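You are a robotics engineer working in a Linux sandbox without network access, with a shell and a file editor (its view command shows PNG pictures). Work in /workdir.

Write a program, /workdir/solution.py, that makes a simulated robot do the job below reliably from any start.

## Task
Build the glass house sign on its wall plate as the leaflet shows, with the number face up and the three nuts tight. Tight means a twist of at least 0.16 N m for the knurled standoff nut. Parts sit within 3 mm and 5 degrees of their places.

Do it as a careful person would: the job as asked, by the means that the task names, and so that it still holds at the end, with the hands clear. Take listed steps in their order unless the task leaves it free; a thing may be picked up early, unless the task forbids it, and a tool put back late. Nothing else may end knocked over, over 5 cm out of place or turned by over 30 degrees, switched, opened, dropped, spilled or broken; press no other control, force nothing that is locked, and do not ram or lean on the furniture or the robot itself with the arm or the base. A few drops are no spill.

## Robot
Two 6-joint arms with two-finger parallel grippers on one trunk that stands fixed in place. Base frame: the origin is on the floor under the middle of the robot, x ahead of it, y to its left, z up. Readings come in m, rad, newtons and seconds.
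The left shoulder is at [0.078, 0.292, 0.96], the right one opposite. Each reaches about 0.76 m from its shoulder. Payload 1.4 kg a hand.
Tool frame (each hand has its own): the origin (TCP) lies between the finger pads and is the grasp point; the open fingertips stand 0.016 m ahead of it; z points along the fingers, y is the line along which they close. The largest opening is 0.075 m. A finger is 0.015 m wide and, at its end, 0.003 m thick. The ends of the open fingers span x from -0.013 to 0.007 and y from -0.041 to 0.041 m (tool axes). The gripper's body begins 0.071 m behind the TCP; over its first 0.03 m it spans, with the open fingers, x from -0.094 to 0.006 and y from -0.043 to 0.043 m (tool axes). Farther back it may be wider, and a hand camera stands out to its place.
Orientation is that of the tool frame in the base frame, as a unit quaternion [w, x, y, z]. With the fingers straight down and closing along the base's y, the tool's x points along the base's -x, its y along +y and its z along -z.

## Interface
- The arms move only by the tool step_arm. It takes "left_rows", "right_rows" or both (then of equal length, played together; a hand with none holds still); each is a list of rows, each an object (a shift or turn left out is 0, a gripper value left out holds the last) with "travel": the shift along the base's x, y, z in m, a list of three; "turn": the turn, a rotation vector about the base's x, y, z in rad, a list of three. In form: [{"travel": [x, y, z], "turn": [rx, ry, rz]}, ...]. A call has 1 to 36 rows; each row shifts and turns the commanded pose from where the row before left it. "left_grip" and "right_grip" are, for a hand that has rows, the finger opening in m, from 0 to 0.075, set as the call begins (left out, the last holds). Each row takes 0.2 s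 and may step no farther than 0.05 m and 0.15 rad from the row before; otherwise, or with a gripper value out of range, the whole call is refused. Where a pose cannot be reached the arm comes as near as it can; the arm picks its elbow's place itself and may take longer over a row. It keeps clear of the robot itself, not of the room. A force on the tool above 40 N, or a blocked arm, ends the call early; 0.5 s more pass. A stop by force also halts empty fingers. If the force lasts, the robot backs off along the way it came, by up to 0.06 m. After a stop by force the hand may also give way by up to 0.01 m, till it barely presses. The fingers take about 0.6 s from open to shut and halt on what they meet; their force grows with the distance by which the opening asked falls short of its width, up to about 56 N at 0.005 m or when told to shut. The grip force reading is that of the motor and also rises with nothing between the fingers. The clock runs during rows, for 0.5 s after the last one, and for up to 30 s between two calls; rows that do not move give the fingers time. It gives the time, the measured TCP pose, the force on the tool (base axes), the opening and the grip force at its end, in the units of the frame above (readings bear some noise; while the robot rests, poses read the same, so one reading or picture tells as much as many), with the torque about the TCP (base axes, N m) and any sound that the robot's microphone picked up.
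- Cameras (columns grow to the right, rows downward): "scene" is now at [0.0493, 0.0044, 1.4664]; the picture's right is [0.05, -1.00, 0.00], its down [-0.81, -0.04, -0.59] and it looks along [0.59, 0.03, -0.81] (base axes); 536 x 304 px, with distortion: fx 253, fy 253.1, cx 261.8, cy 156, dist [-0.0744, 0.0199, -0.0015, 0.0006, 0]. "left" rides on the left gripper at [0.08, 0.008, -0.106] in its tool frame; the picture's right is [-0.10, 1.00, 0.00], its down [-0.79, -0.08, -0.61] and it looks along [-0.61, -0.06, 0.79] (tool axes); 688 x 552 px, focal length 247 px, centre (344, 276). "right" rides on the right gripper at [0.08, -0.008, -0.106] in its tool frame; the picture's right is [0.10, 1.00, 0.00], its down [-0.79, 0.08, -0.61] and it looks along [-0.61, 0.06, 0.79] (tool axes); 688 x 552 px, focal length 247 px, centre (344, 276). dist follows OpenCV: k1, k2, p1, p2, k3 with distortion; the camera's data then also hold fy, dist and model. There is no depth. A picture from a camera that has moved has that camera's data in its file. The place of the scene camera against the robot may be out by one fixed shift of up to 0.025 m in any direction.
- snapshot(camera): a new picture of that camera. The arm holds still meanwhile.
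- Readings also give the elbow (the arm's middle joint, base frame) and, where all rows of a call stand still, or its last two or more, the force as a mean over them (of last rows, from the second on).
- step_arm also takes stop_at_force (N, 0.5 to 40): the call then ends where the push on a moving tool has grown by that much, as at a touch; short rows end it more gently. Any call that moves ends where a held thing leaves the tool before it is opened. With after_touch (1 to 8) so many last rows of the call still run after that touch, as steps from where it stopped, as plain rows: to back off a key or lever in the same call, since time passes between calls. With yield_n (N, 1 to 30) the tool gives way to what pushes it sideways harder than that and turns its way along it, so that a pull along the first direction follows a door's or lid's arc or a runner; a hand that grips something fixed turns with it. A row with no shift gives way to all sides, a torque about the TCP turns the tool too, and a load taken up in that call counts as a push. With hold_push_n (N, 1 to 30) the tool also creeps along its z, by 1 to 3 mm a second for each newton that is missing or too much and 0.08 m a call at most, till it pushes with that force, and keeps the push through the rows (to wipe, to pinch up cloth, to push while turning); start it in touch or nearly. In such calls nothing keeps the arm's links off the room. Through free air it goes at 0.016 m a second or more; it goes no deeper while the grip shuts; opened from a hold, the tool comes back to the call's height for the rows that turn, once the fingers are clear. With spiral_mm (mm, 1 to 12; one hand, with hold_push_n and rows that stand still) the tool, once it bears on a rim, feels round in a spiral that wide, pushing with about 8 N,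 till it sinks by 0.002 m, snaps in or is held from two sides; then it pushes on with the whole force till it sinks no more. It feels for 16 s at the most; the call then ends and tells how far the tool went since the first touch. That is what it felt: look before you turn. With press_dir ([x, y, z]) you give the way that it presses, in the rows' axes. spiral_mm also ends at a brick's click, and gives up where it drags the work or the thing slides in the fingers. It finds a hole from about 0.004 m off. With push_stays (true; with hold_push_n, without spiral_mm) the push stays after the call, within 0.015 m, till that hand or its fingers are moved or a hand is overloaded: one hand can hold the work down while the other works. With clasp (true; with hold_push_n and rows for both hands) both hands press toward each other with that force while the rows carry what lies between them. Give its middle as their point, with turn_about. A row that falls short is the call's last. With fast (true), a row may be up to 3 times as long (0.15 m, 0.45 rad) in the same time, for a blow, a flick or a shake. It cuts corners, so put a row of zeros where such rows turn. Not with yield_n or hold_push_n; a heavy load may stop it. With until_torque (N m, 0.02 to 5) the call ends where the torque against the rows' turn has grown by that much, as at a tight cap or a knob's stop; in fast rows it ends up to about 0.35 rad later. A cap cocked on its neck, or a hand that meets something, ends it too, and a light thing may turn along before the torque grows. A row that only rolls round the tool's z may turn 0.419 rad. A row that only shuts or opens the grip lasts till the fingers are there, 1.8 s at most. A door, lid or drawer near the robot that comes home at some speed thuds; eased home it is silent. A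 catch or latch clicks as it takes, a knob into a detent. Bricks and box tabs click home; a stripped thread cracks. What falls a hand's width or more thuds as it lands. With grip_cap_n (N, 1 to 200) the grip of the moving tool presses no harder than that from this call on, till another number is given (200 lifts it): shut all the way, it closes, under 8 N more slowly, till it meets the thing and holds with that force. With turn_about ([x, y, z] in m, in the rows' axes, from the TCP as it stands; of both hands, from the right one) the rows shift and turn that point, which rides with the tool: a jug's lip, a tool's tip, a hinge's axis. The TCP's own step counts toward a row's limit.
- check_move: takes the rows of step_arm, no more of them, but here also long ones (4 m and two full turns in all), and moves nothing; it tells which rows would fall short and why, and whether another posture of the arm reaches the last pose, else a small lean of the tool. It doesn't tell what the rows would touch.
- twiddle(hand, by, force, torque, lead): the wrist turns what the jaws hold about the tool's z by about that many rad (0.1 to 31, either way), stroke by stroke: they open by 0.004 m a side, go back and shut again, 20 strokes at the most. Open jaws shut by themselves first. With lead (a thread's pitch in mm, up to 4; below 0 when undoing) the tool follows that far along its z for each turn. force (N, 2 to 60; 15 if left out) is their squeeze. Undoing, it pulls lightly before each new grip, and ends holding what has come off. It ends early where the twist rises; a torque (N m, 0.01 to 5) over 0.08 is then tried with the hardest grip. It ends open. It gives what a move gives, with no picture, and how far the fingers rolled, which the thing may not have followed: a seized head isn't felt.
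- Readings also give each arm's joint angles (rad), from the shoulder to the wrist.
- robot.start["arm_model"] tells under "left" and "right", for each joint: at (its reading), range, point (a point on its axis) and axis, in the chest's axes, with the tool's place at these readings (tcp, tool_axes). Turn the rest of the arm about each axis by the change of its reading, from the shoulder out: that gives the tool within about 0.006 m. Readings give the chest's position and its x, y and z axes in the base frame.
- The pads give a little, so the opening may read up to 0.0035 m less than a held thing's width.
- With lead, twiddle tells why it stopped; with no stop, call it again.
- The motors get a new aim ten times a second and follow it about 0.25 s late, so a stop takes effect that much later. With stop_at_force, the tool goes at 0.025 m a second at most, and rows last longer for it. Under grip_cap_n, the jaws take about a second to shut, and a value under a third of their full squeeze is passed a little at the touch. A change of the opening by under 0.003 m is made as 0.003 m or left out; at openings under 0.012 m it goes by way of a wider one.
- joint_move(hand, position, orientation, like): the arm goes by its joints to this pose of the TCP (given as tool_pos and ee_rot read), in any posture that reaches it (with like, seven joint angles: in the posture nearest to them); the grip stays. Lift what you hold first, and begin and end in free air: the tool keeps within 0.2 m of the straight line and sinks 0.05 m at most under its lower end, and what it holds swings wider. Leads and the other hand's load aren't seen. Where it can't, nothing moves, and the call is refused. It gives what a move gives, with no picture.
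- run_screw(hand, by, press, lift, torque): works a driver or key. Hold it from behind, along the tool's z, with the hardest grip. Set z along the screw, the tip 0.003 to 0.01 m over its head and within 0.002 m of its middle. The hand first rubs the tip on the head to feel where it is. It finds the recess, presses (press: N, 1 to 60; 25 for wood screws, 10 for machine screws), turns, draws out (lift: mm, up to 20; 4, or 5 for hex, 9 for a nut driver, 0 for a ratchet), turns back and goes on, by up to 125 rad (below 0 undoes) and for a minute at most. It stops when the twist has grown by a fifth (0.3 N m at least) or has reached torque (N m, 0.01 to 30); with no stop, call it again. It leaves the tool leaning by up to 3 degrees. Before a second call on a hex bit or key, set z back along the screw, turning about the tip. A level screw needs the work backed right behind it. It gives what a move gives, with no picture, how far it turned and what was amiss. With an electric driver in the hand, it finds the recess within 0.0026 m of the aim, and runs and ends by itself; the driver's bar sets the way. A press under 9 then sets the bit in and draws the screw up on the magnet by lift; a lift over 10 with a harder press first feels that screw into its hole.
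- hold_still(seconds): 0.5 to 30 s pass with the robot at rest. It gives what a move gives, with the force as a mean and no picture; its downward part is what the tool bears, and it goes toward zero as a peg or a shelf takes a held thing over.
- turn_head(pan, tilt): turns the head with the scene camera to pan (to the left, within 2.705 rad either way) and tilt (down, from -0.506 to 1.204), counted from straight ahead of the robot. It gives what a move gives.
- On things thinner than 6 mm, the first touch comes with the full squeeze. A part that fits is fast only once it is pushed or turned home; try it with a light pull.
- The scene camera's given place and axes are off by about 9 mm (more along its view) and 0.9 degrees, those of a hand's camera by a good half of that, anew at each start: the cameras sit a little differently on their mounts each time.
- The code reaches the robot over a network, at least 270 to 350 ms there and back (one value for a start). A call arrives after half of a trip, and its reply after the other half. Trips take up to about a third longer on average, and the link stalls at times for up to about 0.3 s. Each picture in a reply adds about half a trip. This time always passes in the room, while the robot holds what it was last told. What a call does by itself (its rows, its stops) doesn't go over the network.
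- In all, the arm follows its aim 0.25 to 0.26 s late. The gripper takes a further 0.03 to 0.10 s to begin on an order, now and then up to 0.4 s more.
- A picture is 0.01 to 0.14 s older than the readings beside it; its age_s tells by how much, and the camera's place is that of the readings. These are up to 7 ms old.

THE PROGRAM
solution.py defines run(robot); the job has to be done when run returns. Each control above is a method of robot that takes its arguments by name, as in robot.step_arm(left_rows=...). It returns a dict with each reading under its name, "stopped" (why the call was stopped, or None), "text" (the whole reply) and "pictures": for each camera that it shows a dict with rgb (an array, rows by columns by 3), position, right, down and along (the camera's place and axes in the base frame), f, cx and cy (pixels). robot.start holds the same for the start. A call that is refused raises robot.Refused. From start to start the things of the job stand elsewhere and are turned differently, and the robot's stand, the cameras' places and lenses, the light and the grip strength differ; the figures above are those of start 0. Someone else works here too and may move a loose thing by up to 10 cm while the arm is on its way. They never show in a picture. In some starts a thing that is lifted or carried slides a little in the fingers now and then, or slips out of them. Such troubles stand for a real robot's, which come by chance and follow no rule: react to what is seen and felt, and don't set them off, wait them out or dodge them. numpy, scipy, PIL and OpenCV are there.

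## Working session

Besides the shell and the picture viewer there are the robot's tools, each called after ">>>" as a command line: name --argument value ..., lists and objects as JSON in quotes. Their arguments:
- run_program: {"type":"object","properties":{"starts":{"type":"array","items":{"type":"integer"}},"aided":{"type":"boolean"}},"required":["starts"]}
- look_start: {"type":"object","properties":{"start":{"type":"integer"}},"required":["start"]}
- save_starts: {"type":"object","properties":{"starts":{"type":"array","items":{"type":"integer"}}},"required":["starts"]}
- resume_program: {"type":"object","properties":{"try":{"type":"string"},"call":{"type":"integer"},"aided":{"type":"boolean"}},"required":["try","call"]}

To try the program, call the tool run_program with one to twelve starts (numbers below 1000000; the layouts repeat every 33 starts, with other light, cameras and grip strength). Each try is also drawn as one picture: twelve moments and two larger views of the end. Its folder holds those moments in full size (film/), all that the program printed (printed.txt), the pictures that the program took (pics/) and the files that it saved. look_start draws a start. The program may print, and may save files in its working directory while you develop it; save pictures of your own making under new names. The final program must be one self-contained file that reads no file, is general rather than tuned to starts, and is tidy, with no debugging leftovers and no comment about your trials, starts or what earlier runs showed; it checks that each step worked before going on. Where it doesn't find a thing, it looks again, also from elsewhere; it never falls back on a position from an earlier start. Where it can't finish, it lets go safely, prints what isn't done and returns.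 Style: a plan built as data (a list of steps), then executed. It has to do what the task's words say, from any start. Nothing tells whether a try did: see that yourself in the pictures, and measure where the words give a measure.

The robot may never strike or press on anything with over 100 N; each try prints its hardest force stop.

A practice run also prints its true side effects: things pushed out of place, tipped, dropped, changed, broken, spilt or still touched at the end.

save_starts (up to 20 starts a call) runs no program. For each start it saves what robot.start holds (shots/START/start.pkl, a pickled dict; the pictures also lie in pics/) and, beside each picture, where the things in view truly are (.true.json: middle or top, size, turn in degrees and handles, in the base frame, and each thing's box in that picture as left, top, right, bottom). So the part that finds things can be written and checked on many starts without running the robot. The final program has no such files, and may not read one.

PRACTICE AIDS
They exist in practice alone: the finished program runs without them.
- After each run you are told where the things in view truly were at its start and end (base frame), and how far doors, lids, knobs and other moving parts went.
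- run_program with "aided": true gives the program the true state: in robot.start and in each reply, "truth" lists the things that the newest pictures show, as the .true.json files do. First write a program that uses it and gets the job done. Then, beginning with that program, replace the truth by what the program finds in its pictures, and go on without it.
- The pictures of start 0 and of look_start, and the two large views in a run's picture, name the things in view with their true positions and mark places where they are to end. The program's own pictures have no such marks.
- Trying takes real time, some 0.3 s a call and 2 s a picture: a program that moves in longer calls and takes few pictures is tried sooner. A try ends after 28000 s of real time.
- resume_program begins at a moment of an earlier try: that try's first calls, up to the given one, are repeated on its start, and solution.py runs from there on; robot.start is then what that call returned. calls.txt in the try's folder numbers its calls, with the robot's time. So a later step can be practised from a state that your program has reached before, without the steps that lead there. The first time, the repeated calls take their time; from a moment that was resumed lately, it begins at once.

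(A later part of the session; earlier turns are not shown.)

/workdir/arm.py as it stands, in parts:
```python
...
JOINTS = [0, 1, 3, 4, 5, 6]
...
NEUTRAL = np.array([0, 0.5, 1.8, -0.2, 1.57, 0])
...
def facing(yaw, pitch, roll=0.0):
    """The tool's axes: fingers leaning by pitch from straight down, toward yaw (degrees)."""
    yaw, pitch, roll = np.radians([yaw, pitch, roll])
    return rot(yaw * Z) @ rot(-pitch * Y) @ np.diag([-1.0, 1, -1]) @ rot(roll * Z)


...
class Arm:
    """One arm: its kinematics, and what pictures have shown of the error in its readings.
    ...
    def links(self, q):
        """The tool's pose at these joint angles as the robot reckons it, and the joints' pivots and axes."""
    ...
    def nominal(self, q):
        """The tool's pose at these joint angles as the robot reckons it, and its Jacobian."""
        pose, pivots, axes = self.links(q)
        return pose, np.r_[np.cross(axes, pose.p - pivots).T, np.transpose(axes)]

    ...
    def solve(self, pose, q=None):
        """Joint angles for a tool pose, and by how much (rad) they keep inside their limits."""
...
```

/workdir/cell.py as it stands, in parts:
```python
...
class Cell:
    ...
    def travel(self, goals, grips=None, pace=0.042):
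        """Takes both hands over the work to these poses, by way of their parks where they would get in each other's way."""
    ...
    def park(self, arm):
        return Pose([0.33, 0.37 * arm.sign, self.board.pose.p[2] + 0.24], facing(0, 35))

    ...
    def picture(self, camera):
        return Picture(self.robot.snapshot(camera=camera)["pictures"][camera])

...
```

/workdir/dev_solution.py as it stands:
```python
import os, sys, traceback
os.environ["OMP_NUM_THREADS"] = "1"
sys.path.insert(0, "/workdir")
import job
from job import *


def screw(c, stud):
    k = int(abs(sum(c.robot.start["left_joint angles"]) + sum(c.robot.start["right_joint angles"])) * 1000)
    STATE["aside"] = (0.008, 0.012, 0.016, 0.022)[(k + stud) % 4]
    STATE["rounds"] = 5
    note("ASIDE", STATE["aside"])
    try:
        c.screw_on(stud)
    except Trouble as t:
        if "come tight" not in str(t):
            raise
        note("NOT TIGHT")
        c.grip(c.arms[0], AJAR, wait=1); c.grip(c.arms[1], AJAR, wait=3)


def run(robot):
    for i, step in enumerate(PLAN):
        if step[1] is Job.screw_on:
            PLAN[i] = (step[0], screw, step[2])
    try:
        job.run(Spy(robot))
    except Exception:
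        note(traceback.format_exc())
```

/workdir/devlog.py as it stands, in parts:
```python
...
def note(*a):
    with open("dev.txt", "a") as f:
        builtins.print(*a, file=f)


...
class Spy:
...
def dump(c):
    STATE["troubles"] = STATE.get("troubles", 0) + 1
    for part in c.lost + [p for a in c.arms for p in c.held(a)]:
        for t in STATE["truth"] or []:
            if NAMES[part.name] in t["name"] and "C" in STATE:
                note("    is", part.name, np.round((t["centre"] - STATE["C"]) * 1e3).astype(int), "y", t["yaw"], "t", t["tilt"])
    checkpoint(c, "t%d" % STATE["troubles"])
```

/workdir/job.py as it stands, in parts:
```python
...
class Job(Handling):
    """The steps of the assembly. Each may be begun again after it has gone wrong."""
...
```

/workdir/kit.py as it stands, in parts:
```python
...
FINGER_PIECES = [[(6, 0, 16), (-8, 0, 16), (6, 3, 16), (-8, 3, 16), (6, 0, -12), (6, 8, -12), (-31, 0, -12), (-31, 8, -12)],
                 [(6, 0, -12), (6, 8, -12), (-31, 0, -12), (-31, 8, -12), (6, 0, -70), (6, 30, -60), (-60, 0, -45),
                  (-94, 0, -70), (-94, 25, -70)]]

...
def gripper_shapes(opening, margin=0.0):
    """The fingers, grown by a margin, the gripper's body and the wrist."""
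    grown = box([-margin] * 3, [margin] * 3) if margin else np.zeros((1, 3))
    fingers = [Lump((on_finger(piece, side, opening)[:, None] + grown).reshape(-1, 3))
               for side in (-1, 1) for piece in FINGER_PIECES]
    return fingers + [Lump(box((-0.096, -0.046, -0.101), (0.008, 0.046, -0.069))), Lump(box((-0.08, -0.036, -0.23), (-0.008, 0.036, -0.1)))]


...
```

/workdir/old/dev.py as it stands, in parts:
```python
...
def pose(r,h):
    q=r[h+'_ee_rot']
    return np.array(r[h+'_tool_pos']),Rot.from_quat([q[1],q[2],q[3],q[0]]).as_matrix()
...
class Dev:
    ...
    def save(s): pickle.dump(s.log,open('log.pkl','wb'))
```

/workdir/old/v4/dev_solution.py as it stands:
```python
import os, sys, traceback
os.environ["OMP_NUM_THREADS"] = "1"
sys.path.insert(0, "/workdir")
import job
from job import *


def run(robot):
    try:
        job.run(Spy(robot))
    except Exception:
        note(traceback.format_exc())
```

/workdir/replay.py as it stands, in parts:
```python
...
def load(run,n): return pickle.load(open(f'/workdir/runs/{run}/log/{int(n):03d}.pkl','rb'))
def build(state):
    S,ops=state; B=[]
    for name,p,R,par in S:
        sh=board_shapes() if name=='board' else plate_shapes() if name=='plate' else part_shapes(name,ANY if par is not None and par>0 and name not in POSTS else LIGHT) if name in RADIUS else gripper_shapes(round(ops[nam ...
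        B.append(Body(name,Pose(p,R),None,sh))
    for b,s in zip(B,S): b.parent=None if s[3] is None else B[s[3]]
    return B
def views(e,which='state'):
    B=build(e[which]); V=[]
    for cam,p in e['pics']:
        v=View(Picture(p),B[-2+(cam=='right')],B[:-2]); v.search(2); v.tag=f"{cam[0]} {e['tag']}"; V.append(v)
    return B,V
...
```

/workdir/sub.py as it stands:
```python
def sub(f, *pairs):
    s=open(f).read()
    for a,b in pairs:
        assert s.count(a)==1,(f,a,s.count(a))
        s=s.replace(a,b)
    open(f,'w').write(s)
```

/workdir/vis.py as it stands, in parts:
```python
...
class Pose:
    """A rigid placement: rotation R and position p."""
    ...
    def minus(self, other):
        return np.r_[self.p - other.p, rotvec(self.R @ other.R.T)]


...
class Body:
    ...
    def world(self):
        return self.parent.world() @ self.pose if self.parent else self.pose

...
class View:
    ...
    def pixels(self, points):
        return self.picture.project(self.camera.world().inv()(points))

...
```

View /workdir/tmp/a.png

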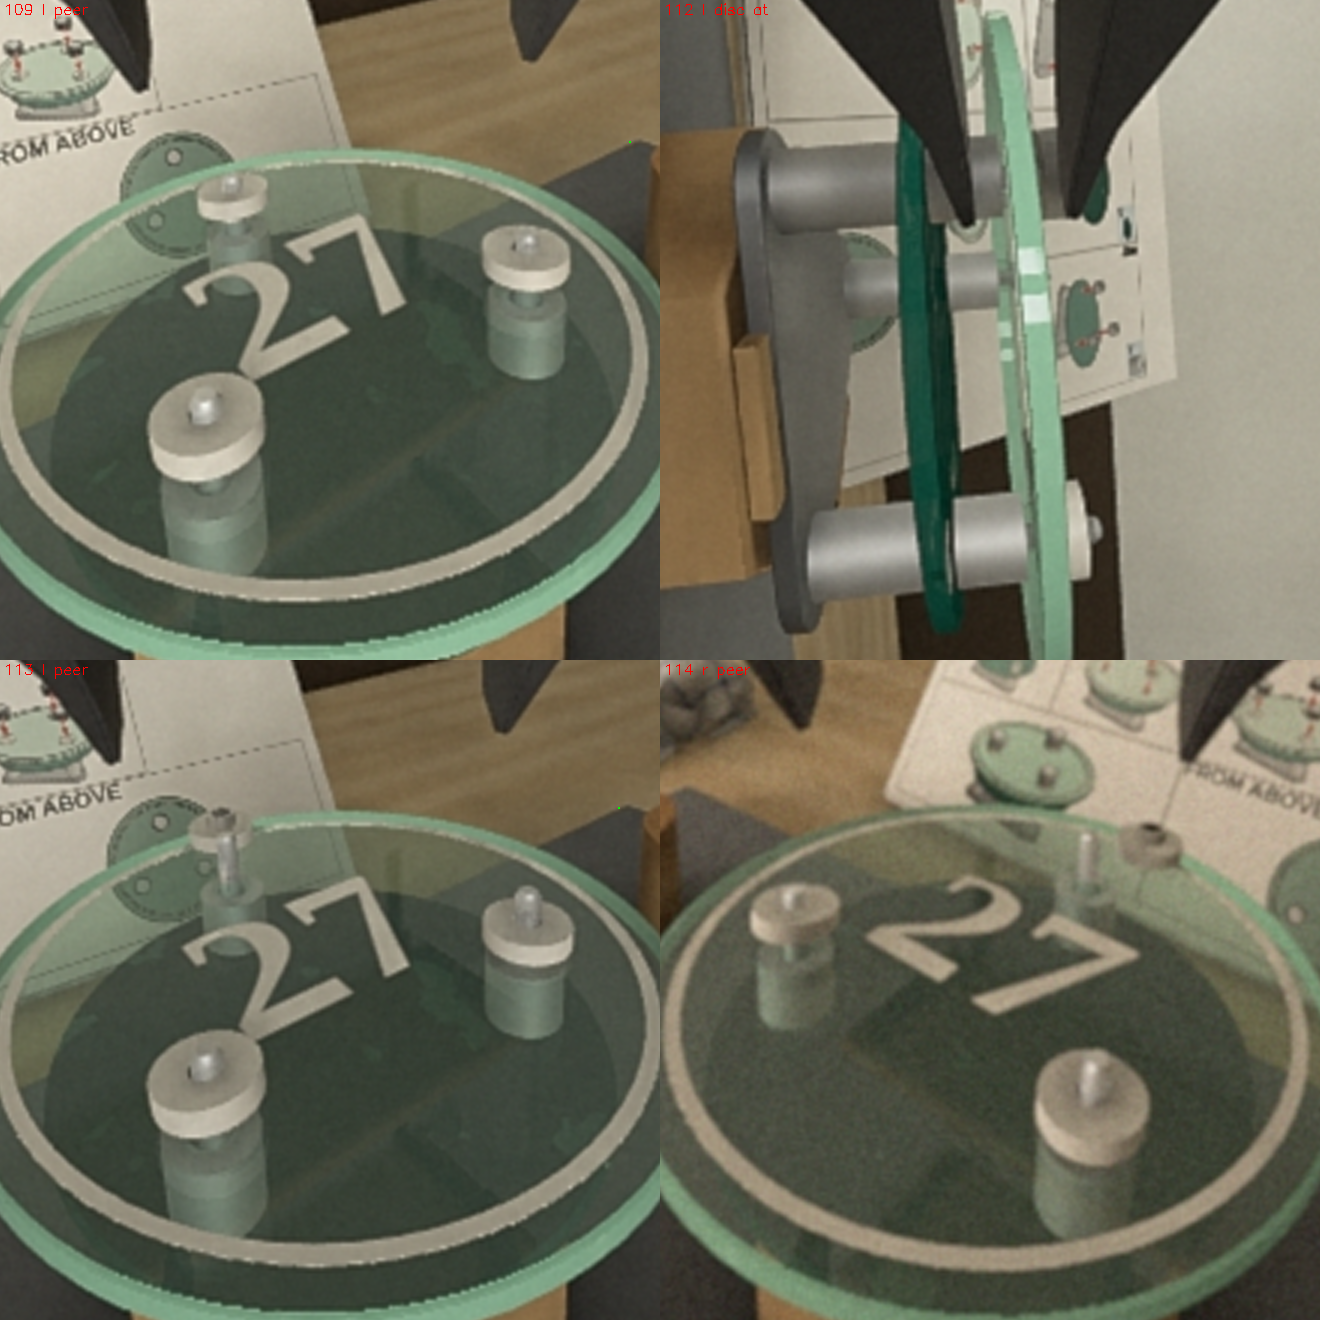

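```bash
cd /workdir && grep -l check_move runs/*/calls.txt | head; grep -rh -A3 "check" runs/00*/printed.txt | head -20; cat t_disc5.py; cat t_dry.py; python - <<'EOF'
import pickle,numpy as np
s=pickle.load(open('/workdir/shots/0/start.pkl','rb'))
m=s['arm_model']['right']
np.set_printoptions(precision=3,suppress=True)
for k in m: print(k,np.array(m[k]).tolist())
EOF
```

```text
runs/005_start0/calls.txt
import sys,time,pickle,types
import job,cell,devlog
from job import *
c,_=pickle.load(open(sys.argv[1],'rb'))
kind=sys.argv[2]
disc=c.disc(kind)
def hold(yaw, aside, roll):
    R, inward = facing(yaw, 90, roll), rot(np.radians(yaw + aside) * Z) @ X
    return Pose(HEIGHT[disc.name] / 2 * Z - (RADIUS[disc.name] - 0.014) * inward - R @ [-0.003, 0, 0.008], R)
places = {"here": Pose(disc.world().p), "there": Pose(c.plate.world()(SEAT[disc.name] * Z))}
for arm in c.arms:
  for roll in (-90,90):
    for yaw in range(-85,86,5):
      out=[]
      for aside in range(-100,101,20):
        h=hold(yaw,aside,roll); s=''
        for pl in places.values():
            arm.load = (WEIGHT[disc.name], h.inv().p)
            room = arm.room([pl @ h, shifted(pl @ h, 0.06 * Z)], -0.05)
            arm.load=(0,0*X)
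            if room<-0.05: s+='.'; continue
            if gap(c.hand(arm, DISC_GAP), h.inv()(disc.cloud()))<0.003: s+='r'; continue
            if c.clearance(arm, pl @ h, DISC_GAP, [disc]) < 0.003: s+='c'; continue
            rr=c.rim_room(arm,disc,pl,h)
            s+= 'x' if rr[1] is None else '-' if rr[0]<0 else str(int(rr[0]*100))
        out.append(s)
      if any(s!='..' for s in out): print(arm.side[0],roll,'%4d'%yaw,' '.join(out))
import sys,time,pickle,types,json,glob
import job,cell,devlog
from job import *
V=len(sys.argv)>2
job.note=cell.note=lambda *a: print('   ',*a) if a[0]=='unreachable' or V and a[0].split()[0] in ('hold','strokes','stagger') else None
job.checkpoint=lambda *a:None; job.dump=lambda *a:None
STATE['reply']={'time':0,'left_gripper_force':0,'right_gripper_force':0}
class Dry(Job):
    high=1; rows=0; worst=1
    def play(self,aims,grips=None,gain=0,wait=0,**o):
        self.rows+=max(len(a.rows(v)) for a,v in aims.items())+wait+5
        for arm,a in aims.items():
            arm.aim=a[-1]; arm.q=a[-1]+arm.sag(a[-1]); arm.tool.pose=arm.chain(arm.q)[0]
            arm.torque=np.array([0,0,0.5 if o.get('grip_cap_n',0)>30 else 0.1]); arm.force=np.zeros(3)
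            if grips and arm in grips:
                g=grips[arm]
                if g==0:
                    p=min(self.parts,key=lambda p:np.linalg.norm(p.middle()-arm.tool.pose([0,0,.01]))-(RADIUS[p.name] if p.name in POSTS and abs(arm.tool.pose.R[2,1])>.7 else 0)); g=p.width(arm.tool.pose.R)
                arm.opening=g
        return True
    def look(self,arms,seek=None,tag=''): return []
    def expect(self,*a): pass
    def kept(self,v): return [View(None,None,[])]
    def peer(self,p):
        v=Job.peer(self,p)
        if len(v)<2: print('   one peer',np.round(p,2))
        return v
    def on_stud(self,views,kind,stud):
        h=0.0038 if kind=='bush' and self.high>0 else 0; self.high-=kind=='bush'
        return Match(100,.9,Pose(self.stud(stud,SEAT[kind]+h)))
job.agreement=lambda *a:1
import arm as A
A.FRICTION[:]=0; A.PLAY[:]=0
L=[(.5,0),(.5,.1),(.55,0),(.55,.05),(.6,-.1),(.6,.1),(.65,-.05),(.65,.1),(.5,-.1),(.6,0)]
for C in L[int(sys.argv[1])::2]:
    r=types.SimpleNamespace(start=pickle.load(open('shots/0/start.pkl','rb')),Refused=ZeroDivisionError)
    c=Dry(r); c.board.pose=Pose([*C,0.76]); t=time.time()
    ok=all(carry_out(c,s) for s in PLAN[2:])
    for o in OUTLOOKS: attempt(c,'outlook',Job.look_out,*o)
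    attempt(c,'clear',Job.stand_clear)
    print(C,ok,'sim %.0f cpu %.0f'%(c.rows*.2,time.time()-t))
at [-0.49934, 0.1014, 0.0, 1.53606, 1.49278, 1.5865, -0.49742]
range [[-2.58309, 3.01942], [-1.53589, 2.05949], [0.0, 0.0], [0.03491, 3.05433], [-1.53589, 1.53589], [0.03491, 3.10669], [-2.05949, 2.05949]]
point [[0.06, -0.3, -0.0409], [0.0776, -0.3096, 0.0], [0.0776, -0.3096, 0.0], [0.101, -0.3223, 0.2626], [0.3191, -0.4413, 0.3062], [0.3546, -0.4606, 0.2326], [0.32, -0.4424, 0.1969]]
axis [[0.0, 0.0, 1.0], [0.4788, 0.8779, 0.0], [0.0, 0.0, 0.0], [0.4788, 0.8779, 0.0], [0.4788, 0.8779, 0.0], [-0.8779, 0.4787, -0.0114], [0.0025, -0.0193, -0.9998]]
slides [False, False, False, False, False, False, False]
tcp [0.2763, -0.4448, 0.0658]
tool_axes [[-1.0, 0.002, -0.0025], [0.002, 0.9998, -0.0193], [0.0025, -0.0193, -0.9998]]
```

View /workdir/runs/021_start26/film.png

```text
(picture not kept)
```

```bash
cd /workdir && export OMP_NUM_THREADS=1 && cat > t_block.py <<'EOF'
import pickle,sys
from job import *
from replay import load,build
c,_=pickle.load(open('runs/021_start26/ck_t1.pkl','rb'))
arm=c.arms[1]
for n in (32,33,34):
    e=load('021_start26',n); B=build(e['state'])
    tool=[b for b in B if b.name=='right'][0]
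    pl=B[1].world()
    print(n,e['reply']['time'],'tool',tool.pose.p,'x',tool.pose.R[:,0].round(2),'z',tool.pose.R[:,2].round(2), 'force',e['reply']['right_force'],'q',e['reply']['right_joint angles'],'elbow',e['reply']['right_elbow'])
    for i in range(3): print('   stud',i,'top in tool',(tool.pose.inv()(pl(STUDS[i]+STUD_TOP*Z))*1e3).round())
    q=np.array(e['reply']['right_joint angles'])[JOINTS]
    print('   pivots',np.round(arm.links(q)[1],3).tolist())
EOF
python t_block.py; grep -n "" runs/021_start26/calls.txt | sed -n 124,134p; python replay.py 021_start26 2 1 110 f 0 33 34
```

```text
32 286.8 tool [0.4857 0.2462 0.8645] x [-0.26  0.97 -0.  ] z [0.97 0.26 0.01] force [-1.5, -3.1, 2.9] q [1.026, 1.278, 0.0, 1.257, -0.993, 2.347, 1.55] elbow [0.2009, -0.0669, 1.036]
   stud 0 top in tool [-151.   19.   22.]
   stud 1 top in tool [-90.  19. -39.]
   stud 2 top in tool [-173.   19.  -62.]
   pivots [[0.06, -0.3, 0.919], [0.07, -0.283, 0.96], [0.201, -0.067, 1.036], [0.299, 0.095, 0.869], [0.337, 0.157, 0.911], [0.372, 0.167, 0.872]]
33 289.3 tool [0.4885 0.2484 0.8578] x [-0.24  0.97  0.05] z [0.97 0.23 0.07] force [-8.0, -11.6, 9.9] q [1.035, 1.386, 0.0, 1.15, -1.084, 2.375, 1.534] elbow [0.2031, -0.0599, 1.009]
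   stud 0 top in tool [-151.   31.   25.]
   stud 1 top in tool [-91.  33. -38.]
   stud 2 top in tool [-175.   38.  -58.]
   pivots [[0.06, -0.3, 0.919], [0.07, -0.283, 0.96], [0.202, -0.06, 1.009], [0.299, 0.103, 0.841], [0.334, 0.162, 0.889], [0.371, 0.174, 0.853]]
34 305.2 tool [0.4883 0.2973 0.8402] x [-0.26  0.96  0.05] z [0.96 0.26 0.02] force [-2.7, -7.7, 1.8] q [1.075, 1.606, 0.0, 0.667, -0.754, 2.396, 1.587] elbow [0.1949, -0.0498, 0.951]
   stud 0 top in tool [-197.   54.    7.]
   stud 1 top in tool [-136.   52.  -54.]
   stud 2 top in tool [-219.   57.  -77.]
   pivots [[0.06, -0.3, 0.919], [0.069, -0.283, 0.96], [0.195, -0.05, 0.951], [0.302, 0.148, 0.838], [0.336, 0.211, 0.882], [0.372, 0.222, 0.844]]
124:124 267.6 s snapshot
125:125 285.2 s step_arm
126:126 286.8 s step_arm
127:127 287.1 s snapshot
128:128 289.3 s step_arm
129:129 289.6 s snapshot
130:130 292.7 s step_arm
131:131 295.6 s step_arm
132:132 298.4 s step_arm
133:133 301.6 s step_arm
134:134 303.0 s hold_still
```

View /workdir/tmp/a.png

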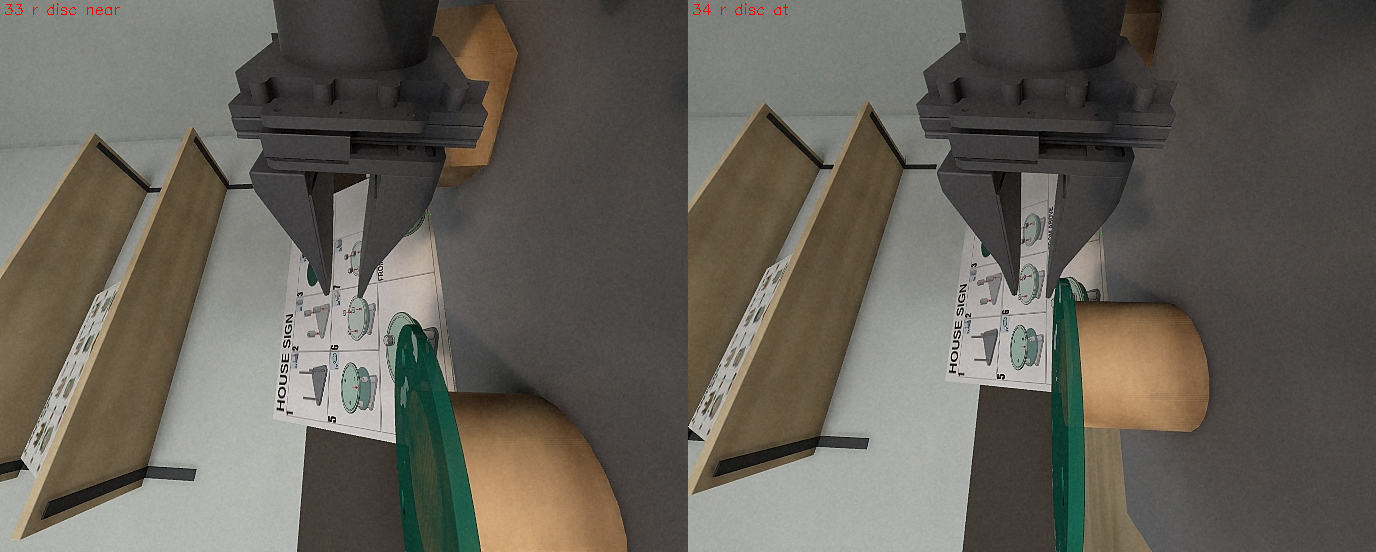

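```bash
cd /workdir && export OMP_NUM_THREADS=1 && cat > t_block.py <<'EOF'
import pickle,sys
from job import *
from replay import load,build
c,_=pickle.load(open('runs/021_start26/ck_t1.pkl','rb'))
arm=c.arms[1]
for n in (27,28,29,32,33,34,35):
    e=load('021_start26',n); r=e['reply']
    q=np.array(r['right_joint angles'])[JOINTS]
    pose,J=arm.nominal(q)
    F,T=np.array(r['right_force']),np.array(r['right_wrist_torque'])
    print(n,e['tag'],'tau',(J.T@np.r_[F,T]).round(2),'F',F,'T',T,'j4',arm.links(q)[1][3].round(3), 'closest pt',(pose.R.T@(np.cross(F,T)/(F@F))).round(3),'F tool',(pose.R.T@F).round(1))
    print('    ',[(t['name'][:9],t['centre'],t['yaw'],t['tilt']) for t in e['truth'] if 'plate' in t['name'] or 'long' in t['name']])
EOF
python t_block.py; python - <<'EOF'
from PIL import Image
import glob
f=sorted(glob.glob('/workdir/runs/021_start26/film/*'))
print(f)
im=Image.open([x for x in f if x.endswith('png')][10]); print(im.size); im.resize((im.size[0]*2,im.size[1]*2)).save('/workdir/tmp/a.png')
EOF
```

```text
27 disc hover tau [-0.02 -0.32 -0.1  -0.17  0.03 -0.  ] F [-1.  -1.8  0.7] T [-0.03 -0.02 -0.02] j4 [0.304 0.149 0.868] closest pt [-0.013 -0.007  0.001] F tool [-0.6  0.7 -2. ]
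     [('long stan', [0.55, 0.1, 0.83], -23.0, 0), ('long stan', [0.475, 0.143, 0.83], -32.0, 0), ('long stan', [0.475, 0.057, 0.83], -51.0, 0), ('steel wal', [0.513, 0.1, 0.847], -90.0, 0)]
28 disc near tau [-0.27 -1.43 -0.81 -0.73  0.07  0.1 ] F [-2.6 -5.5  3. ] T [-0.05  0.    0.03] j4 [0.305 0.151 0.832] closest pt [ 0.001 -0.006 -0.004] F tool [-2.2  3.1 -5.6]
     [('long stan', [0.55, 0.1, 0.83], -23.0, 0), ('long stan', [0.475, 0.143, 0.83], -32.0, 0), ('long stan', [0.475, 0.057, 0.83], -51.0, 0), ('steel wal', [0.513, 0.1, 0.847], -90.0, 0)]
29 disc at tau [ 0.16  4.1   2.25  2.23  0.01 -0.4 ] F [ 8.2 13.4 -8.2] T [-0.09  0.06 -0.04] j4 [0.333 0.128 0.825] closest pt [0.003 0.005 0.002] F tool [ 4.2 -8.6 14.9]
     [('long stan', [0.55, 0.1, 0.83], -23.0, 0), ('long stan', [0.475, 0.143, 0.83], -32.0, 0), ('long stan', [0.475, 0.057, 0.83], -51.0, 0), ('steel wal', [0.513, 0.1, 0.847], -90.0, 0)]
32 disc hover tau [-0.53 -1.65 -0.66 -0.68  0.35  0.14] F [-1.5 -3.1  2.9] T [ 0.01 -0.01 -0.02] j4 [0.299 0.095 0.869] closest pt [-0.001  0.002  0.004] F tool [-2.6  2.9 -2.2]
     [('long stan', [0.55, 0.1, 0.83], -23.0, 0), ('long stan', [0.475, 0.143, 0.83], -32.0, 0), ('long stan', [0.475, 0.057, 0.83], -51.0, 0), ('steel wal', [0.513, 0.1, 0.847], -90.0, 0)]
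33 disc near tau [-0.8  -4.56 -1.3  -1.79  1.21 -0.07] F [ -8.  -11.6   9.9] T [-0.64  0.36 -0.21] j4 [0.299 0.103 0.841] closest pt [-0.027 -0.033 -0.013] F tool [-9.  11.2 -9.6]
     [('long stan', [0.55, 0.099, 0.83], -24.0, 0), ('long stan', [0.477, 0.144, 0.83], -47.0, 0), ('long stan', [0.474, 0.058, 0.83], -52.0, 0), ('steel wal', [0.513, 0.1, 0.847], -91.0, 0)]
34 disc at tau [-1.6  -0.42 -0.02 -0.52  0.84  0.09] F [-2.7 -7.7  1.8] T [ 0.   -0.05  0.08] j4 [0.302 0.148 0.838] closest pt [ 0.005  0.002 -0.006] F tool [-6.7  2.3 -4.4]
     [('long stan', [0.55, 0.099, 0.83], -25.0, 0), ('long stan', [0.477, 0.144, 0.83], -67.0, 0), ('long stan', [0.474, 0.058, 0.83], -53.0, 0), ('steel wal', [0.513, 0.1, 0.847], -92.0, 0)]
35 out tau [-0.16  0.28  0.76  0.46  0.05 -0.1 ] F [-0.7 -1.6 -1. ] T [0.01 0.   0.06] j4 [ 0.212 -0.123  1.19 ] closest pt [ 0.014  0.014 -0.015] F tool [ 1.5 -1.3  0.2]
     [('long stan', [0.55, 0.099, 0.83], -25.0, 0), ('long stan', [0.477, 0.144, 0.83], -67.0, 0), ('long stan', [0.474, 0.058, 0.83], -53.0, 0), ('steel wal', [0.513, 0.1, 0.847], -92.0, 0)]
['/workdir/runs/021_start26/film/00_0s.png', '/workdir/runs/021_start26/film/01_17s.png', '/workdir/runs/021_start26/film/02_35s.png', '/workdir/runs/021_start26/film/03_51s.png', '/workdir/runs/021_start26/film/04_72s.png', '/workdir/runs/021_start26/film/05_89s.png', '/workdir/runs/021_start26/film/06_109s.png', '/workdir/runs/021_start26/film/07_162s.png', '/workdir/runs/021_start26/film/08_191s.png', '/workdir/runs/021_start26/film/09_260s.png', '/workdir/runs/021_start26/film/10_318s.png', '/workdir/runs/021_start26/film/11_376s.png']
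(640, 400)
```

View /workdir/tmp/a.png

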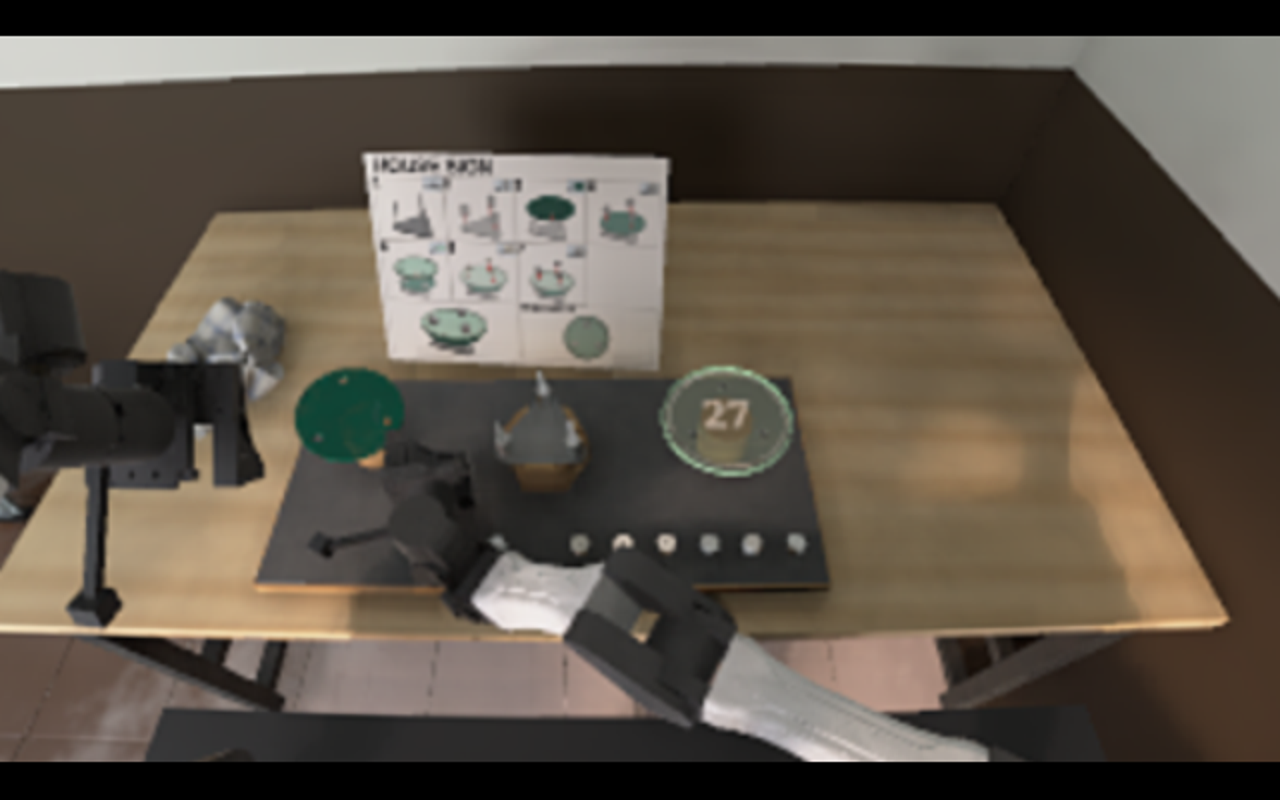

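```bash
cd /workdir && export OMP_NUM_THREADS=1 && grep -n "look#" runs/021_start2/dev.txt | grep -E "disc low|aim|over" | sed -n '1,3p;14,18p' | cut -c1-80; cat > t_fing.py <<'EOF'
import sys
from replay import *
ims=[]
for run,n,side in (('021_start2',sys.argv[1],'right'),('021_start2',sys.argv[2],'right'),('021_start2',sys.argv[2],'left')):
    B,V=views(load(run,n))
    tool=[b for b in B if b.name==side][0]
    v=[v for v in V if v.tag[0]!=side[0]][0]
    im=cv2.resize((v.picture.img*255).astype(np.uint8),None,fx=3,fy=3,interpolation=cv2.INTER_CUBIC)
    op=load(run,n)['state'][1][side=='right']
    for s in gripper_shapes(round(op,3)):
        uv=(v.pixels(tool.pose(s.cloud))+0.5)*3
        cv2.polylines(im,[cv2.convexHull(uv.astype(np.int32))],True,(255,255,0),1)
    c=(v.pixels(tool.pose([-0.03,0,-0.05]))*3).astype(int)
    im=cv2.getRectSubPix(im,(660,660),(float(c[0]),float(c[1])))
    ims.append(im)
from PIL import Image
Image.fromarray(np.hstack(ims)).save('tmp/a.png')
EOF
```

```text
14:look#3 hover | long [0.0 -0.2 0.0 ; 0.0 -0.0 0.0] 0.99 | left [2.1 0.3 0.8 ; 
19:look#5 over | long [-0.4 -0.1 1.3 ; 0.0 0.7 -0.0] 0.78/0.98 | left [0.4 0.7 -
20:look#6 aim | long [0.1 0.0 0.1 ; 0.0 -0.3 -0.0] 0.87/0.98 | left [0.2 0.7 -1.
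82:look#29 aim | green [-0.0 -0.0 0.1 ; 0.1 -0.2 0.0] 0.97/0.95 | left [0.4 0.5 
84:look#30 aim | green [-0.1 -0.0 0.0 ; 0.0 0.1 -0.0] 1.00/0.96 | left [-0.4 -0.
89:look#32 disc low | green [-0.0 0.1 0.2 ; 0.1 0.2 -0.1] 0.93/0.91 | left [0.1 
91:look#33 disc low | green [0.1 -0.0 0.1 ; 0.0 0.3 -0.0] 0.96/0.91 | left [-0.1
93:look#34 disc low | green [0.0 -0.0 0.0 ; -0.0 0.0 -0.0] 0.99/0.90 | left [0.4
```

```bash
cd /workdir && export OMP_NUM_THREADS=1 && sed -i "s/(('021_start2',sys.argv\[1\],'right'),('021_start2',sys.argv\[2\],'right'),('021_start2',sys.argv\[2\],'left'))/(('021_start2',6,'left'),('021_start2',6,'right'),('021_start2',30,'left'))/" t_fing.py && python t_fing.py
```

```text
(no output)
```

View /workdir/tmp/a.png

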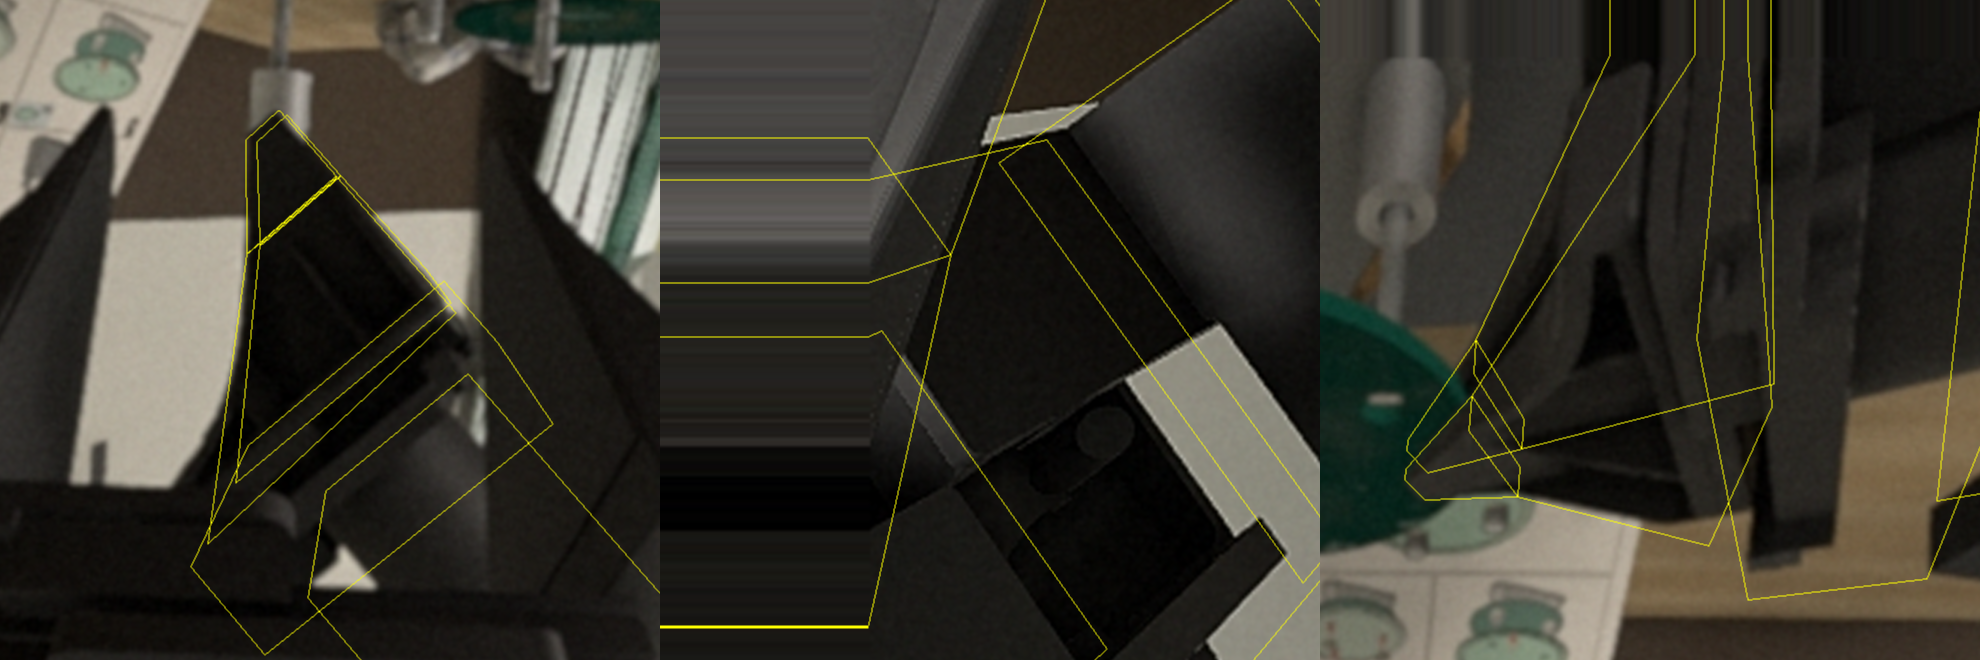

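```bash
cd /workdir && export OMP_NUM_THREADS=1 && mkdir -p old/v5 && cp vis.py kit.py arm.py find.py cell.py job.py old/v5/ && python - <<'EOF'
from sub import sub
sub('kit.py',('''(6, 0, -70), (6, 30, -60), (-60, 0, -45),
                  (-94, 0, -70), (-94, 25, -70)]]''','''(6, 0, -70), (6, 30, -60),
                  (-94, 0, -50), (-94, 28, -53), (-94, 0, -70), (-94, 28, -70)]]'''))
EOF
cat > solution.py <<'EOF'
import os, sys, traceback
os.environ["OMP_NUM_THREADS"] = "1"
sys.path.insert(0, "/workdir")
from job import *


def run(robot):
    try:
        c = Job(Spy(robot))
        c.travel({arm: c.park(arm) for arm in c.arms})
        arm = c.arms[1]
        first = True
        out = []
        for z in (0.845, 0.87):
          for roll in (-90, 90):
            for yaw in (-30, -15, 0, 15, 30, 45, 60):
              for y in (-0.15, -0.05, 0.05, 0.15):
                line = ""
                for x in np.arange(0.50, 0.36, -0.02):
                    pose = Pose([x, y, z], facing(yaw, 90, roll))
                    q, room = arm.solve(pose, NEUTRAL)
                    if room < 0.0:
                        line += "."
                        continue
                    poses = [arm.nominal(v)[0] for v in np.linspace(arm.aim, q, 9)]
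                    rows = [{"travel": s[:3].tolist(), "turn": s[3:].tolist()} for s in (b.minus(a) for a, b in zip(poses, poses[1:]))]
                    r = robot.check_move(right_rows=rows)
                    bad = "body" in r["text"]
                    if first or (bad and not any(o[-1] for o in out)):
                        note(r["text"], list(r)); first = False
                    out.append((x, y, z, yaw, roll, q, r["text"], bad))
                    line += "B" if bad else "o"
                if line.strip("."):
                    note(z, roll, yaw, y, line)
        pickle.dump(out, open("body.pkl", "wb"))
    except Exception:
        note(traceback.format_exc())
EOF
```

```text
(no output)
```

>>> run_program --starts '[1]' --aided true

```text
start 1: the program ran to its end; ended at 113 s after 298 calls; force stops 0; side effects: none; picture: runs/022_start1/film.png
truly, at the start (base frame, m): green drilled disc middle [0.52, 0.235, 0.822], turned -90.0 degrees; clear number disc middle [0.52, -0.235, 0.822], turned -90.0 degrees; long standoff barrel middle [0.37, 0.206, 0.774], turned 0.0 degrees; short standoff barrel middle [0.37, 0.05, 0.768], turned 0.0 degrees; white nylon bush middle [0.37, -0.05, 0.772], turned 0.0 degrees; long standoff barrel middle [0.37, 0.258, 0.774], turned 0.0 degrees; short standoff barrel middle [0.37, 0.102, 0.768], turned 0.0 degrees; white nylon bush middle [0.37, -0.102, 0.772], turned 0.0 degrees; long standoff barrel middle [0.37, 0.31, 0.774], turned 0.0 degrees; short standoff barrel middle [0.37, 0.154, 0.768], turned 0.0 degrees; white nylon bush middle [0.37, -0.154, 0.772], turned 0.0 degrees; knurled standoff nut middle [0.37, -0.206, 0.767], turned 0.0 degrees; knurled standoff nut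 middle [0.37, -0.258, 0.767], turned 0.0 degrees; knurled standoff nut middle [0.37, -0.31, 0.767], turned 0.0 degrees; steel wall plate middle [0.512, 0.0, 0.847], turned -90.0 degrees; sign work board middle [0.48, 0.0, 0.78], turned -90.0 degrees
truly, at the end (base frame, m): green drilled disc middle [0.52, 0.235, 0.822], turned -90.0 degrees; clear number disc middle [0.52, -0.235, 0.822], turned -90.0 degrees; long standoff barrel middle [0.37, 0.206, 0.774], turned 0.0 degrees; short standoff barrel middle [0.37, 0.05, 0.768], turned 0.0 degrees; white nylon bush middle [0.37, -0.05, 0.772], turned 0.0 degrees; long standoff barrel middle [0.37, 0.258, 0.774], turned 0.0 degrees; short standoff barrel middle [0.37, 0.102, 0.768], turned 0.0 degrees; white nylon bush middle [0.37, -0.102, 0.772], turned 0.0 degrees; long standoff barrel middle [0.37, 0.31, 0.774], turned 0.0 degrees; short standoff barrel middle [0.37, 0.154, 0.768], turned 0.0 degrees; white nylon bush middle [0.37, -0.154, 0.772], turned 0.0 degrees; knurled standoff nut middle [0.37, -0.206, 0.767], turned 0.0 degrees; knurled standoff nut middle [0.37, -0.258, 0.767], turned 0.0 degrees; knurled standoff nut middle [0.37, -0.31, 0.767], turned 0.0 degrees; steel wall plate middle [0.512, 0.0, 0.847], turned -90.0 degrees
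```

```bash
cd /workdir && cp dev_solution.py solution.py; head -70 runs/022_start1/dev.txt | cut -c1-400
```

```text
every row is in reach ['stopped', 'text', 'every row is in reach', 'truth', 'pictures']
0.845 -90 -30 -0.15 oo......
0.845 -90 -30 -0.05 ooooo...
0.845 -90 -30 0.05 oo......
0.845 -90 -15 -0.05 ooooo...
right hand would fall short: row 8 (row 8: the arm would meet the robot's body; short by 0.01 m and 0.0 rad; no clear posture reaches the last pose from here; it does with the tool turned by [0.052, 0.175, -0.192] rad about the base axes) ['stopped', 'text', 'right hand would fall short', 'truth', 'pictures']
0.845 -90 -15 0.05 ooooooBB
0.845 -90 -15 0.15 ..ooooo.
0.845 -90 0 -0.05 o.......
0.845 -90 0 0.05 oooooBBB
0.845 -90 0 0.15 ooooooBB
0.845 -90 15 0.05 ooooo...
0.845 -90 15 0.15 oooooBBB
0.845 -90 30 0.05 oo......
0.845 -90 30 0.15 oooooBBB
0.845 -90 45 0.15 ooooooB.
0.845 -90 60 0.15 ooooo...
0.845 90 -30 -0.05 o.......
0.845 90 -30 0.05 oo......
0.845 90 -15 0.05 ooooo...
0.845 90 -15 0.15 oooooBB.
0.845 90 0 0.05 oo......
0.845 90 0 0.15 oooooBBB
0.845 90 15 0.15 ooooooBB
0.845 90 30 0.15 oooooo..
0.845 90 45 0.05 o.......
0.845 90 45 0.15 ooooo...
0.845 90 60 -0.15 o.......
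0.845 90 60 -0.05 o.......
0.845 90 60 0.05 ooo.....
0.845 90 60 0.15 ooooooo.
0.87 -90 -30 -0.15 ooo.....
0.87 -90 -30 -0.05 ooooo...
0.87 -90 -30 0.05 oo......
0.87 -90 -15 -0.05 oooooo..
0.87 -90 -15 0.05 oooooooB
0.87 -90 -15 0.15 .oooooo.
0.87 -90 0 -0.05 oo......
0.87 -90 0 0.05 ooooooBB
0.87 -90 0 0.15 ooooooBB
0.87 -90 15 0.05 oooooBB.
0.87 -90 15 0.15 oooooBBB
0.87 -90 30 0.05 ooo.....
0.87 -90 30 0.15 oooooBBB
0.87 -90 45 0.05 o.......
0.87 -90 45 0.15 ooooooBB
0.87 -90 60 0.05 o.......
0.87 -90 60 0.15 ooooooo.
0.87 90 -30 -0.05 oo......
0.87 90 -30 0.05 oo......
0.87 90 -15 0.05 oooooBB.
0.87 90 -15 0.15 oooooBB.
0.87 90 0 0.05 ooo.....
0.87 90 0 0.15 ooooooBB
0.87 90 15 0.05 o.......
0.87 90 15 0.15 ooooooBB
0.87 90 30 0.05 o.......
0.87 90 30 0.15 ooooooo.
0.87 90 45 0.05 oo......
0.87 90 45 0.15 ooooooo.
0.87 90 60 -0.15 o.......
0.87 90 60 -0.05 oo......
0.87 90 60 0.05 oooo....
0.87 90 60 0.15 oooooooo
```

```bash
cd /workdir && export OMP_NUM_THREADS=1 && cat > t_body.py <<'EOF'
import pickle
from job import *
from replay import load
out=pickle.load(open('runs/022_start1/body.pkl','rb'))
arm=Arm(pickle.load(open('shots/1/start.pkl','rb')),'right')
R=[]
for x,y,z,yaw,roll,q,text,bad in out:
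    pose,piv,_=arm.links(q)
    R.append((piv[3][0],piv[3][1],piv[3][2],piv[2][0],piv[2][1],piv[2][2],piv[5][0],bad,'every' in text))
R=np.array(sorted(R))
for r in R[:75:1]:
    if r[0]>0.135: print(r.round(3))
for n in (149,150,151):
    r=load('021_start1',n)['reply']; q=np.array(r['right_joint angles'])[JOINTS]; print(n,np.round(arm.links(q)[1],3).tolist())
EOF
python t_body.py
```

```text
[ 0.168  0.078  0.845  0.132 -0.046  1.061  0.222  1.     0.   ]
[ 0.168  0.078  0.87   0.13  -0.055  1.081  0.222  1.     0.   ]
[ 0.17   0.024  0.87   0.138 -0.07   1.102  0.229  1.     0.   ]
[ 0.17   0.024  0.845  0.142 -0.059  1.081  0.229  1.     0.   ]
[ 0.171  0.036  0.845  0.14  -0.057  1.078  0.229  1.     0.   ]
[ 0.171  0.036  0.87   0.137 -0.067  1.098  0.229  1.     0.   ]
[ 0.171  0.035  0.845  0.14  -0.057  1.078  0.224  1.     0.   ]
[ 0.171  0.035  0.87   0.137 -0.067  1.098  0.224  1.     0.   ]
[ 0.174  0.123  0.845  0.131 -0.037  1.036  0.229  1.     0.   ]
[ 0.174  0.123  0.87   0.13  -0.043  1.055  0.229  1.     0.   ]
[ 0.179 -0.019  0.87   0.152 -0.083  1.112  0.242  1.     0.   ]
[ 0.179 -0.018  0.87   0.152 -0.083  1.112  0.242  1.     0.   ]
[ 0.183 -0.004  0.845  0.156 -0.068  1.088  0.245  1.     0.   ]
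[ 0.183 -0.004  0.87   0.151 -0.08   1.109  0.245  1.     0.   ]
[ 0.183 -0.005  0.87   0.152 -0.08   1.109  0.236  1.     0.   ]
[ 0.185  0.079  0.845  0.143 -0.048  1.058  0.242  1.     0.   ]
[ 0.185  0.079  0.87   0.14  -0.057  1.078  0.242  1.     0.   ]
[ 0.185  0.08   0.87   0.14  -0.056  1.077  0.242  1.     0.   ]
[ 0.185  0.08   0.845  0.143 -0.048  1.058  0.242  1.     0.   ]
[ 0.187  0.066  0.87   0.143 -0.061  1.084  0.245  1.     0.   ]
[ 0.187  0.066  0.845  0.146 -0.052  1.064  0.245  1.     0.   ]
[ 0.187  0.025  0.87   0.149 -0.072  1.099  0.249  1.     0.   ]
[ 0.187  0.025  0.845  0.153 -0.062  1.079  0.249  1.     0.   ]
[ 0.188  0.037  0.87   0.147 -0.069  1.095  0.249  1.     0.   ]
[ 0.188  0.037  0.845  0.151 -0.059  1.075  0.249  1.     0.   ]
[ 0.188  0.036  0.845  0.151 -0.059  1.076  0.244  1.     0.   ]
[ 0.188  0.036  0.87   0.148 -0.07   1.096  0.244  1.     0.   ]
[ 0.192  0.123  0.87   0.14  -0.044  1.051  0.249  1.     0.   ]
[ 0.192  0.123  0.845  0.141 -0.038  1.032  0.249  1.     0.   ]
[ 0.196 -0.017  0.87   0.163 -0.086  1.11   0.262  1.     0.   ]
[ 0.196 -0.016  0.87   0.163 -0.086  1.11   0.262  1.     0.   ]
[ 0.199 -0.003  0.845  0.167 -0.072  1.086  0.265  1.     0.   ]
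[ 0.199 -0.003  0.87   0.162 -0.083  1.106  0.265  1.     0.   ]
[ 0.2   -0.003  0.87   0.162 -0.083  1.106  0.256  1.     0.   ]
[ 0.2   -0.003  0.845  0.168 -0.072  1.086  0.256  1.     0.   ]
[ 0.202  0.08   0.845  0.153 -0.051  1.055  0.262  1.     0.   ]
[ 0.202  0.08   0.87   0.15  -0.058  1.074  0.262  1.     0.   ]
[ 0.202  0.081  0.87   0.15  -0.058  1.074  0.262  1.     0.   ]
[ 0.202  0.081  0.845  0.153 -0.05   1.055  0.262  1.     0.   ]
[ 0.204  0.067  0.87   0.153 -0.063  1.08   0.265  0.     1.   ]
[ 0.204  0.067  0.845  0.156 -0.054  1.061  0.265  1.     0.   ]
[ 0.204  0.026  0.845  0.164 -0.065  1.077  0.269  1.     0.   ]
[ 0.204  0.026  0.87   0.159 -0.075  1.097  0.269  0.     1.   ]
[ 0.205  0.038  0.87   0.158 -0.072  1.092  0.269  0.     1.   ]
[ 0.205  0.038  0.845  0.162 -0.062  1.073  0.269  1.     0.   ]
[ 0.205  0.037  0.845  0.162 -0.062  1.073  0.264  1.     0.   ]
[ 0.205  0.037  0.87   0.158 -0.072  1.093  0.264  1.     0.   ]
[ 0.208  0.165  0.845  0.146 -0.031  0.991  0.265  0.     1.   ]
[ 0.208  0.165  0.87   0.145 -0.034  1.011  0.265  0.     1.   ]
[ 0.209  0.124  0.845  0.151 -0.04   1.027  0.269  0.     1.   ]
[ 0.209  0.124  0.87   0.149 -0.046  1.046  0.269  0.     1.   ]
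[ 0.213 -0.016  0.845  0.179 -0.078  1.087  0.282  0.     1.   ]
[ 0.213 -0.016  0.87   0.173 -0.09   1.108  0.282  0.     1.   ]
[ 0.213 -0.015  0.845  0.179 -0.078  1.087  0.282  0.     1.   ]
[ 0.213 -0.015  0.87   0.173 -0.089  1.108  0.282  0.     1.   ]
[ 0.214 -0.029  0.87   0.177 -0.094  1.111  0.285  0.     1.   ]
[ 0.217 -0.001  0.845  0.178 -0.075  1.083  0.285  0.     1.   ]
[ 0.217 -0.001  0.87   0.172 -0.086  1.103  0.285  0.     1.   ]
[ 0.217 -0.002  0.87   0.173 -0.086  1.104  0.276  0.     1.   ]
[ 0.217 -0.002  0.845  0.178 -0.076  1.083  0.276  0.     1.   ]
[ 0.219  0.081  0.845  0.163 -0.053  1.051  0.282  0.     1.   ]
[ 0.219  0.081  0.87   0.16  -0.06   1.07   0.282  0.     1.   ]
[ 0.22   0.082  0.87   0.16  -0.06   1.07   0.282  0.     1.   ]
[ 0.22   0.082  0.845  0.163 -0.053  1.051  0.282  0.     1.   ]
[ 0.22  -0.035  0.87   0.182 -0.098  1.111  0.289  0.     1.   ]
[ 0.22  -0.035  0.87   0.183 -0.098  1.111  0.276  0.     1.   ]
[ 0.221  0.028  0.845  0.174 -0.068  1.073  0.289  0.     1.   ]
[ 0.221  0.028  0.87   0.169 -0.078  1.093  0.289  0.     1.   ]
[ 0.221  0.068  0.845  0.167 -0.057  1.057  0.285  0.     1.   ]
[ 0.221  0.068  0.87   0.163 -0.065  1.077  0.285  0.     1.   ]
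[ 0.222  0.039  0.845  0.172 -0.065  1.069  0.289  0.     1.   ]
[ 0.222  0.039  0.87   0.168 -0.074  1.089  0.289  0.     1.   ]
[ 0.222  0.038  0.845  0.172 -0.065  1.07   0.284  0.     1.   ]
[ 0.222  0.038  0.87   0.168 -0.074  1.089  0.284  0.     1.   ]
[ 0.226  0.166  0.845  0.155 -0.033  0.982  0.285  0.     1.   ]
149 [[0.06, -0.3, 0.919], [0.068, -0.282, 0.96], [0.145, -0.092, 1.127], [0.193, 0.024, 0.908], [0.22, 0.091, 0.95], [0.256, 0.089, 0.911]]
150 [[0.06, -0.3, 0.919], [0.068, -0.282, 0.96], [0.149, -0.086, 1.118], [0.194, 0.022, 0.894], [0.221, 0.089, 0.936], [0.257, 0.087, 0.897]]
151 [[0.06, -0.3, 0.919], [0.068, -0.282, 0.96], [0.149, -0.085, 1.117], [0.194, 0.022, 0.893], [0.221, 0.089, 0.934], [0.257, 0.087, 0.895]]
```

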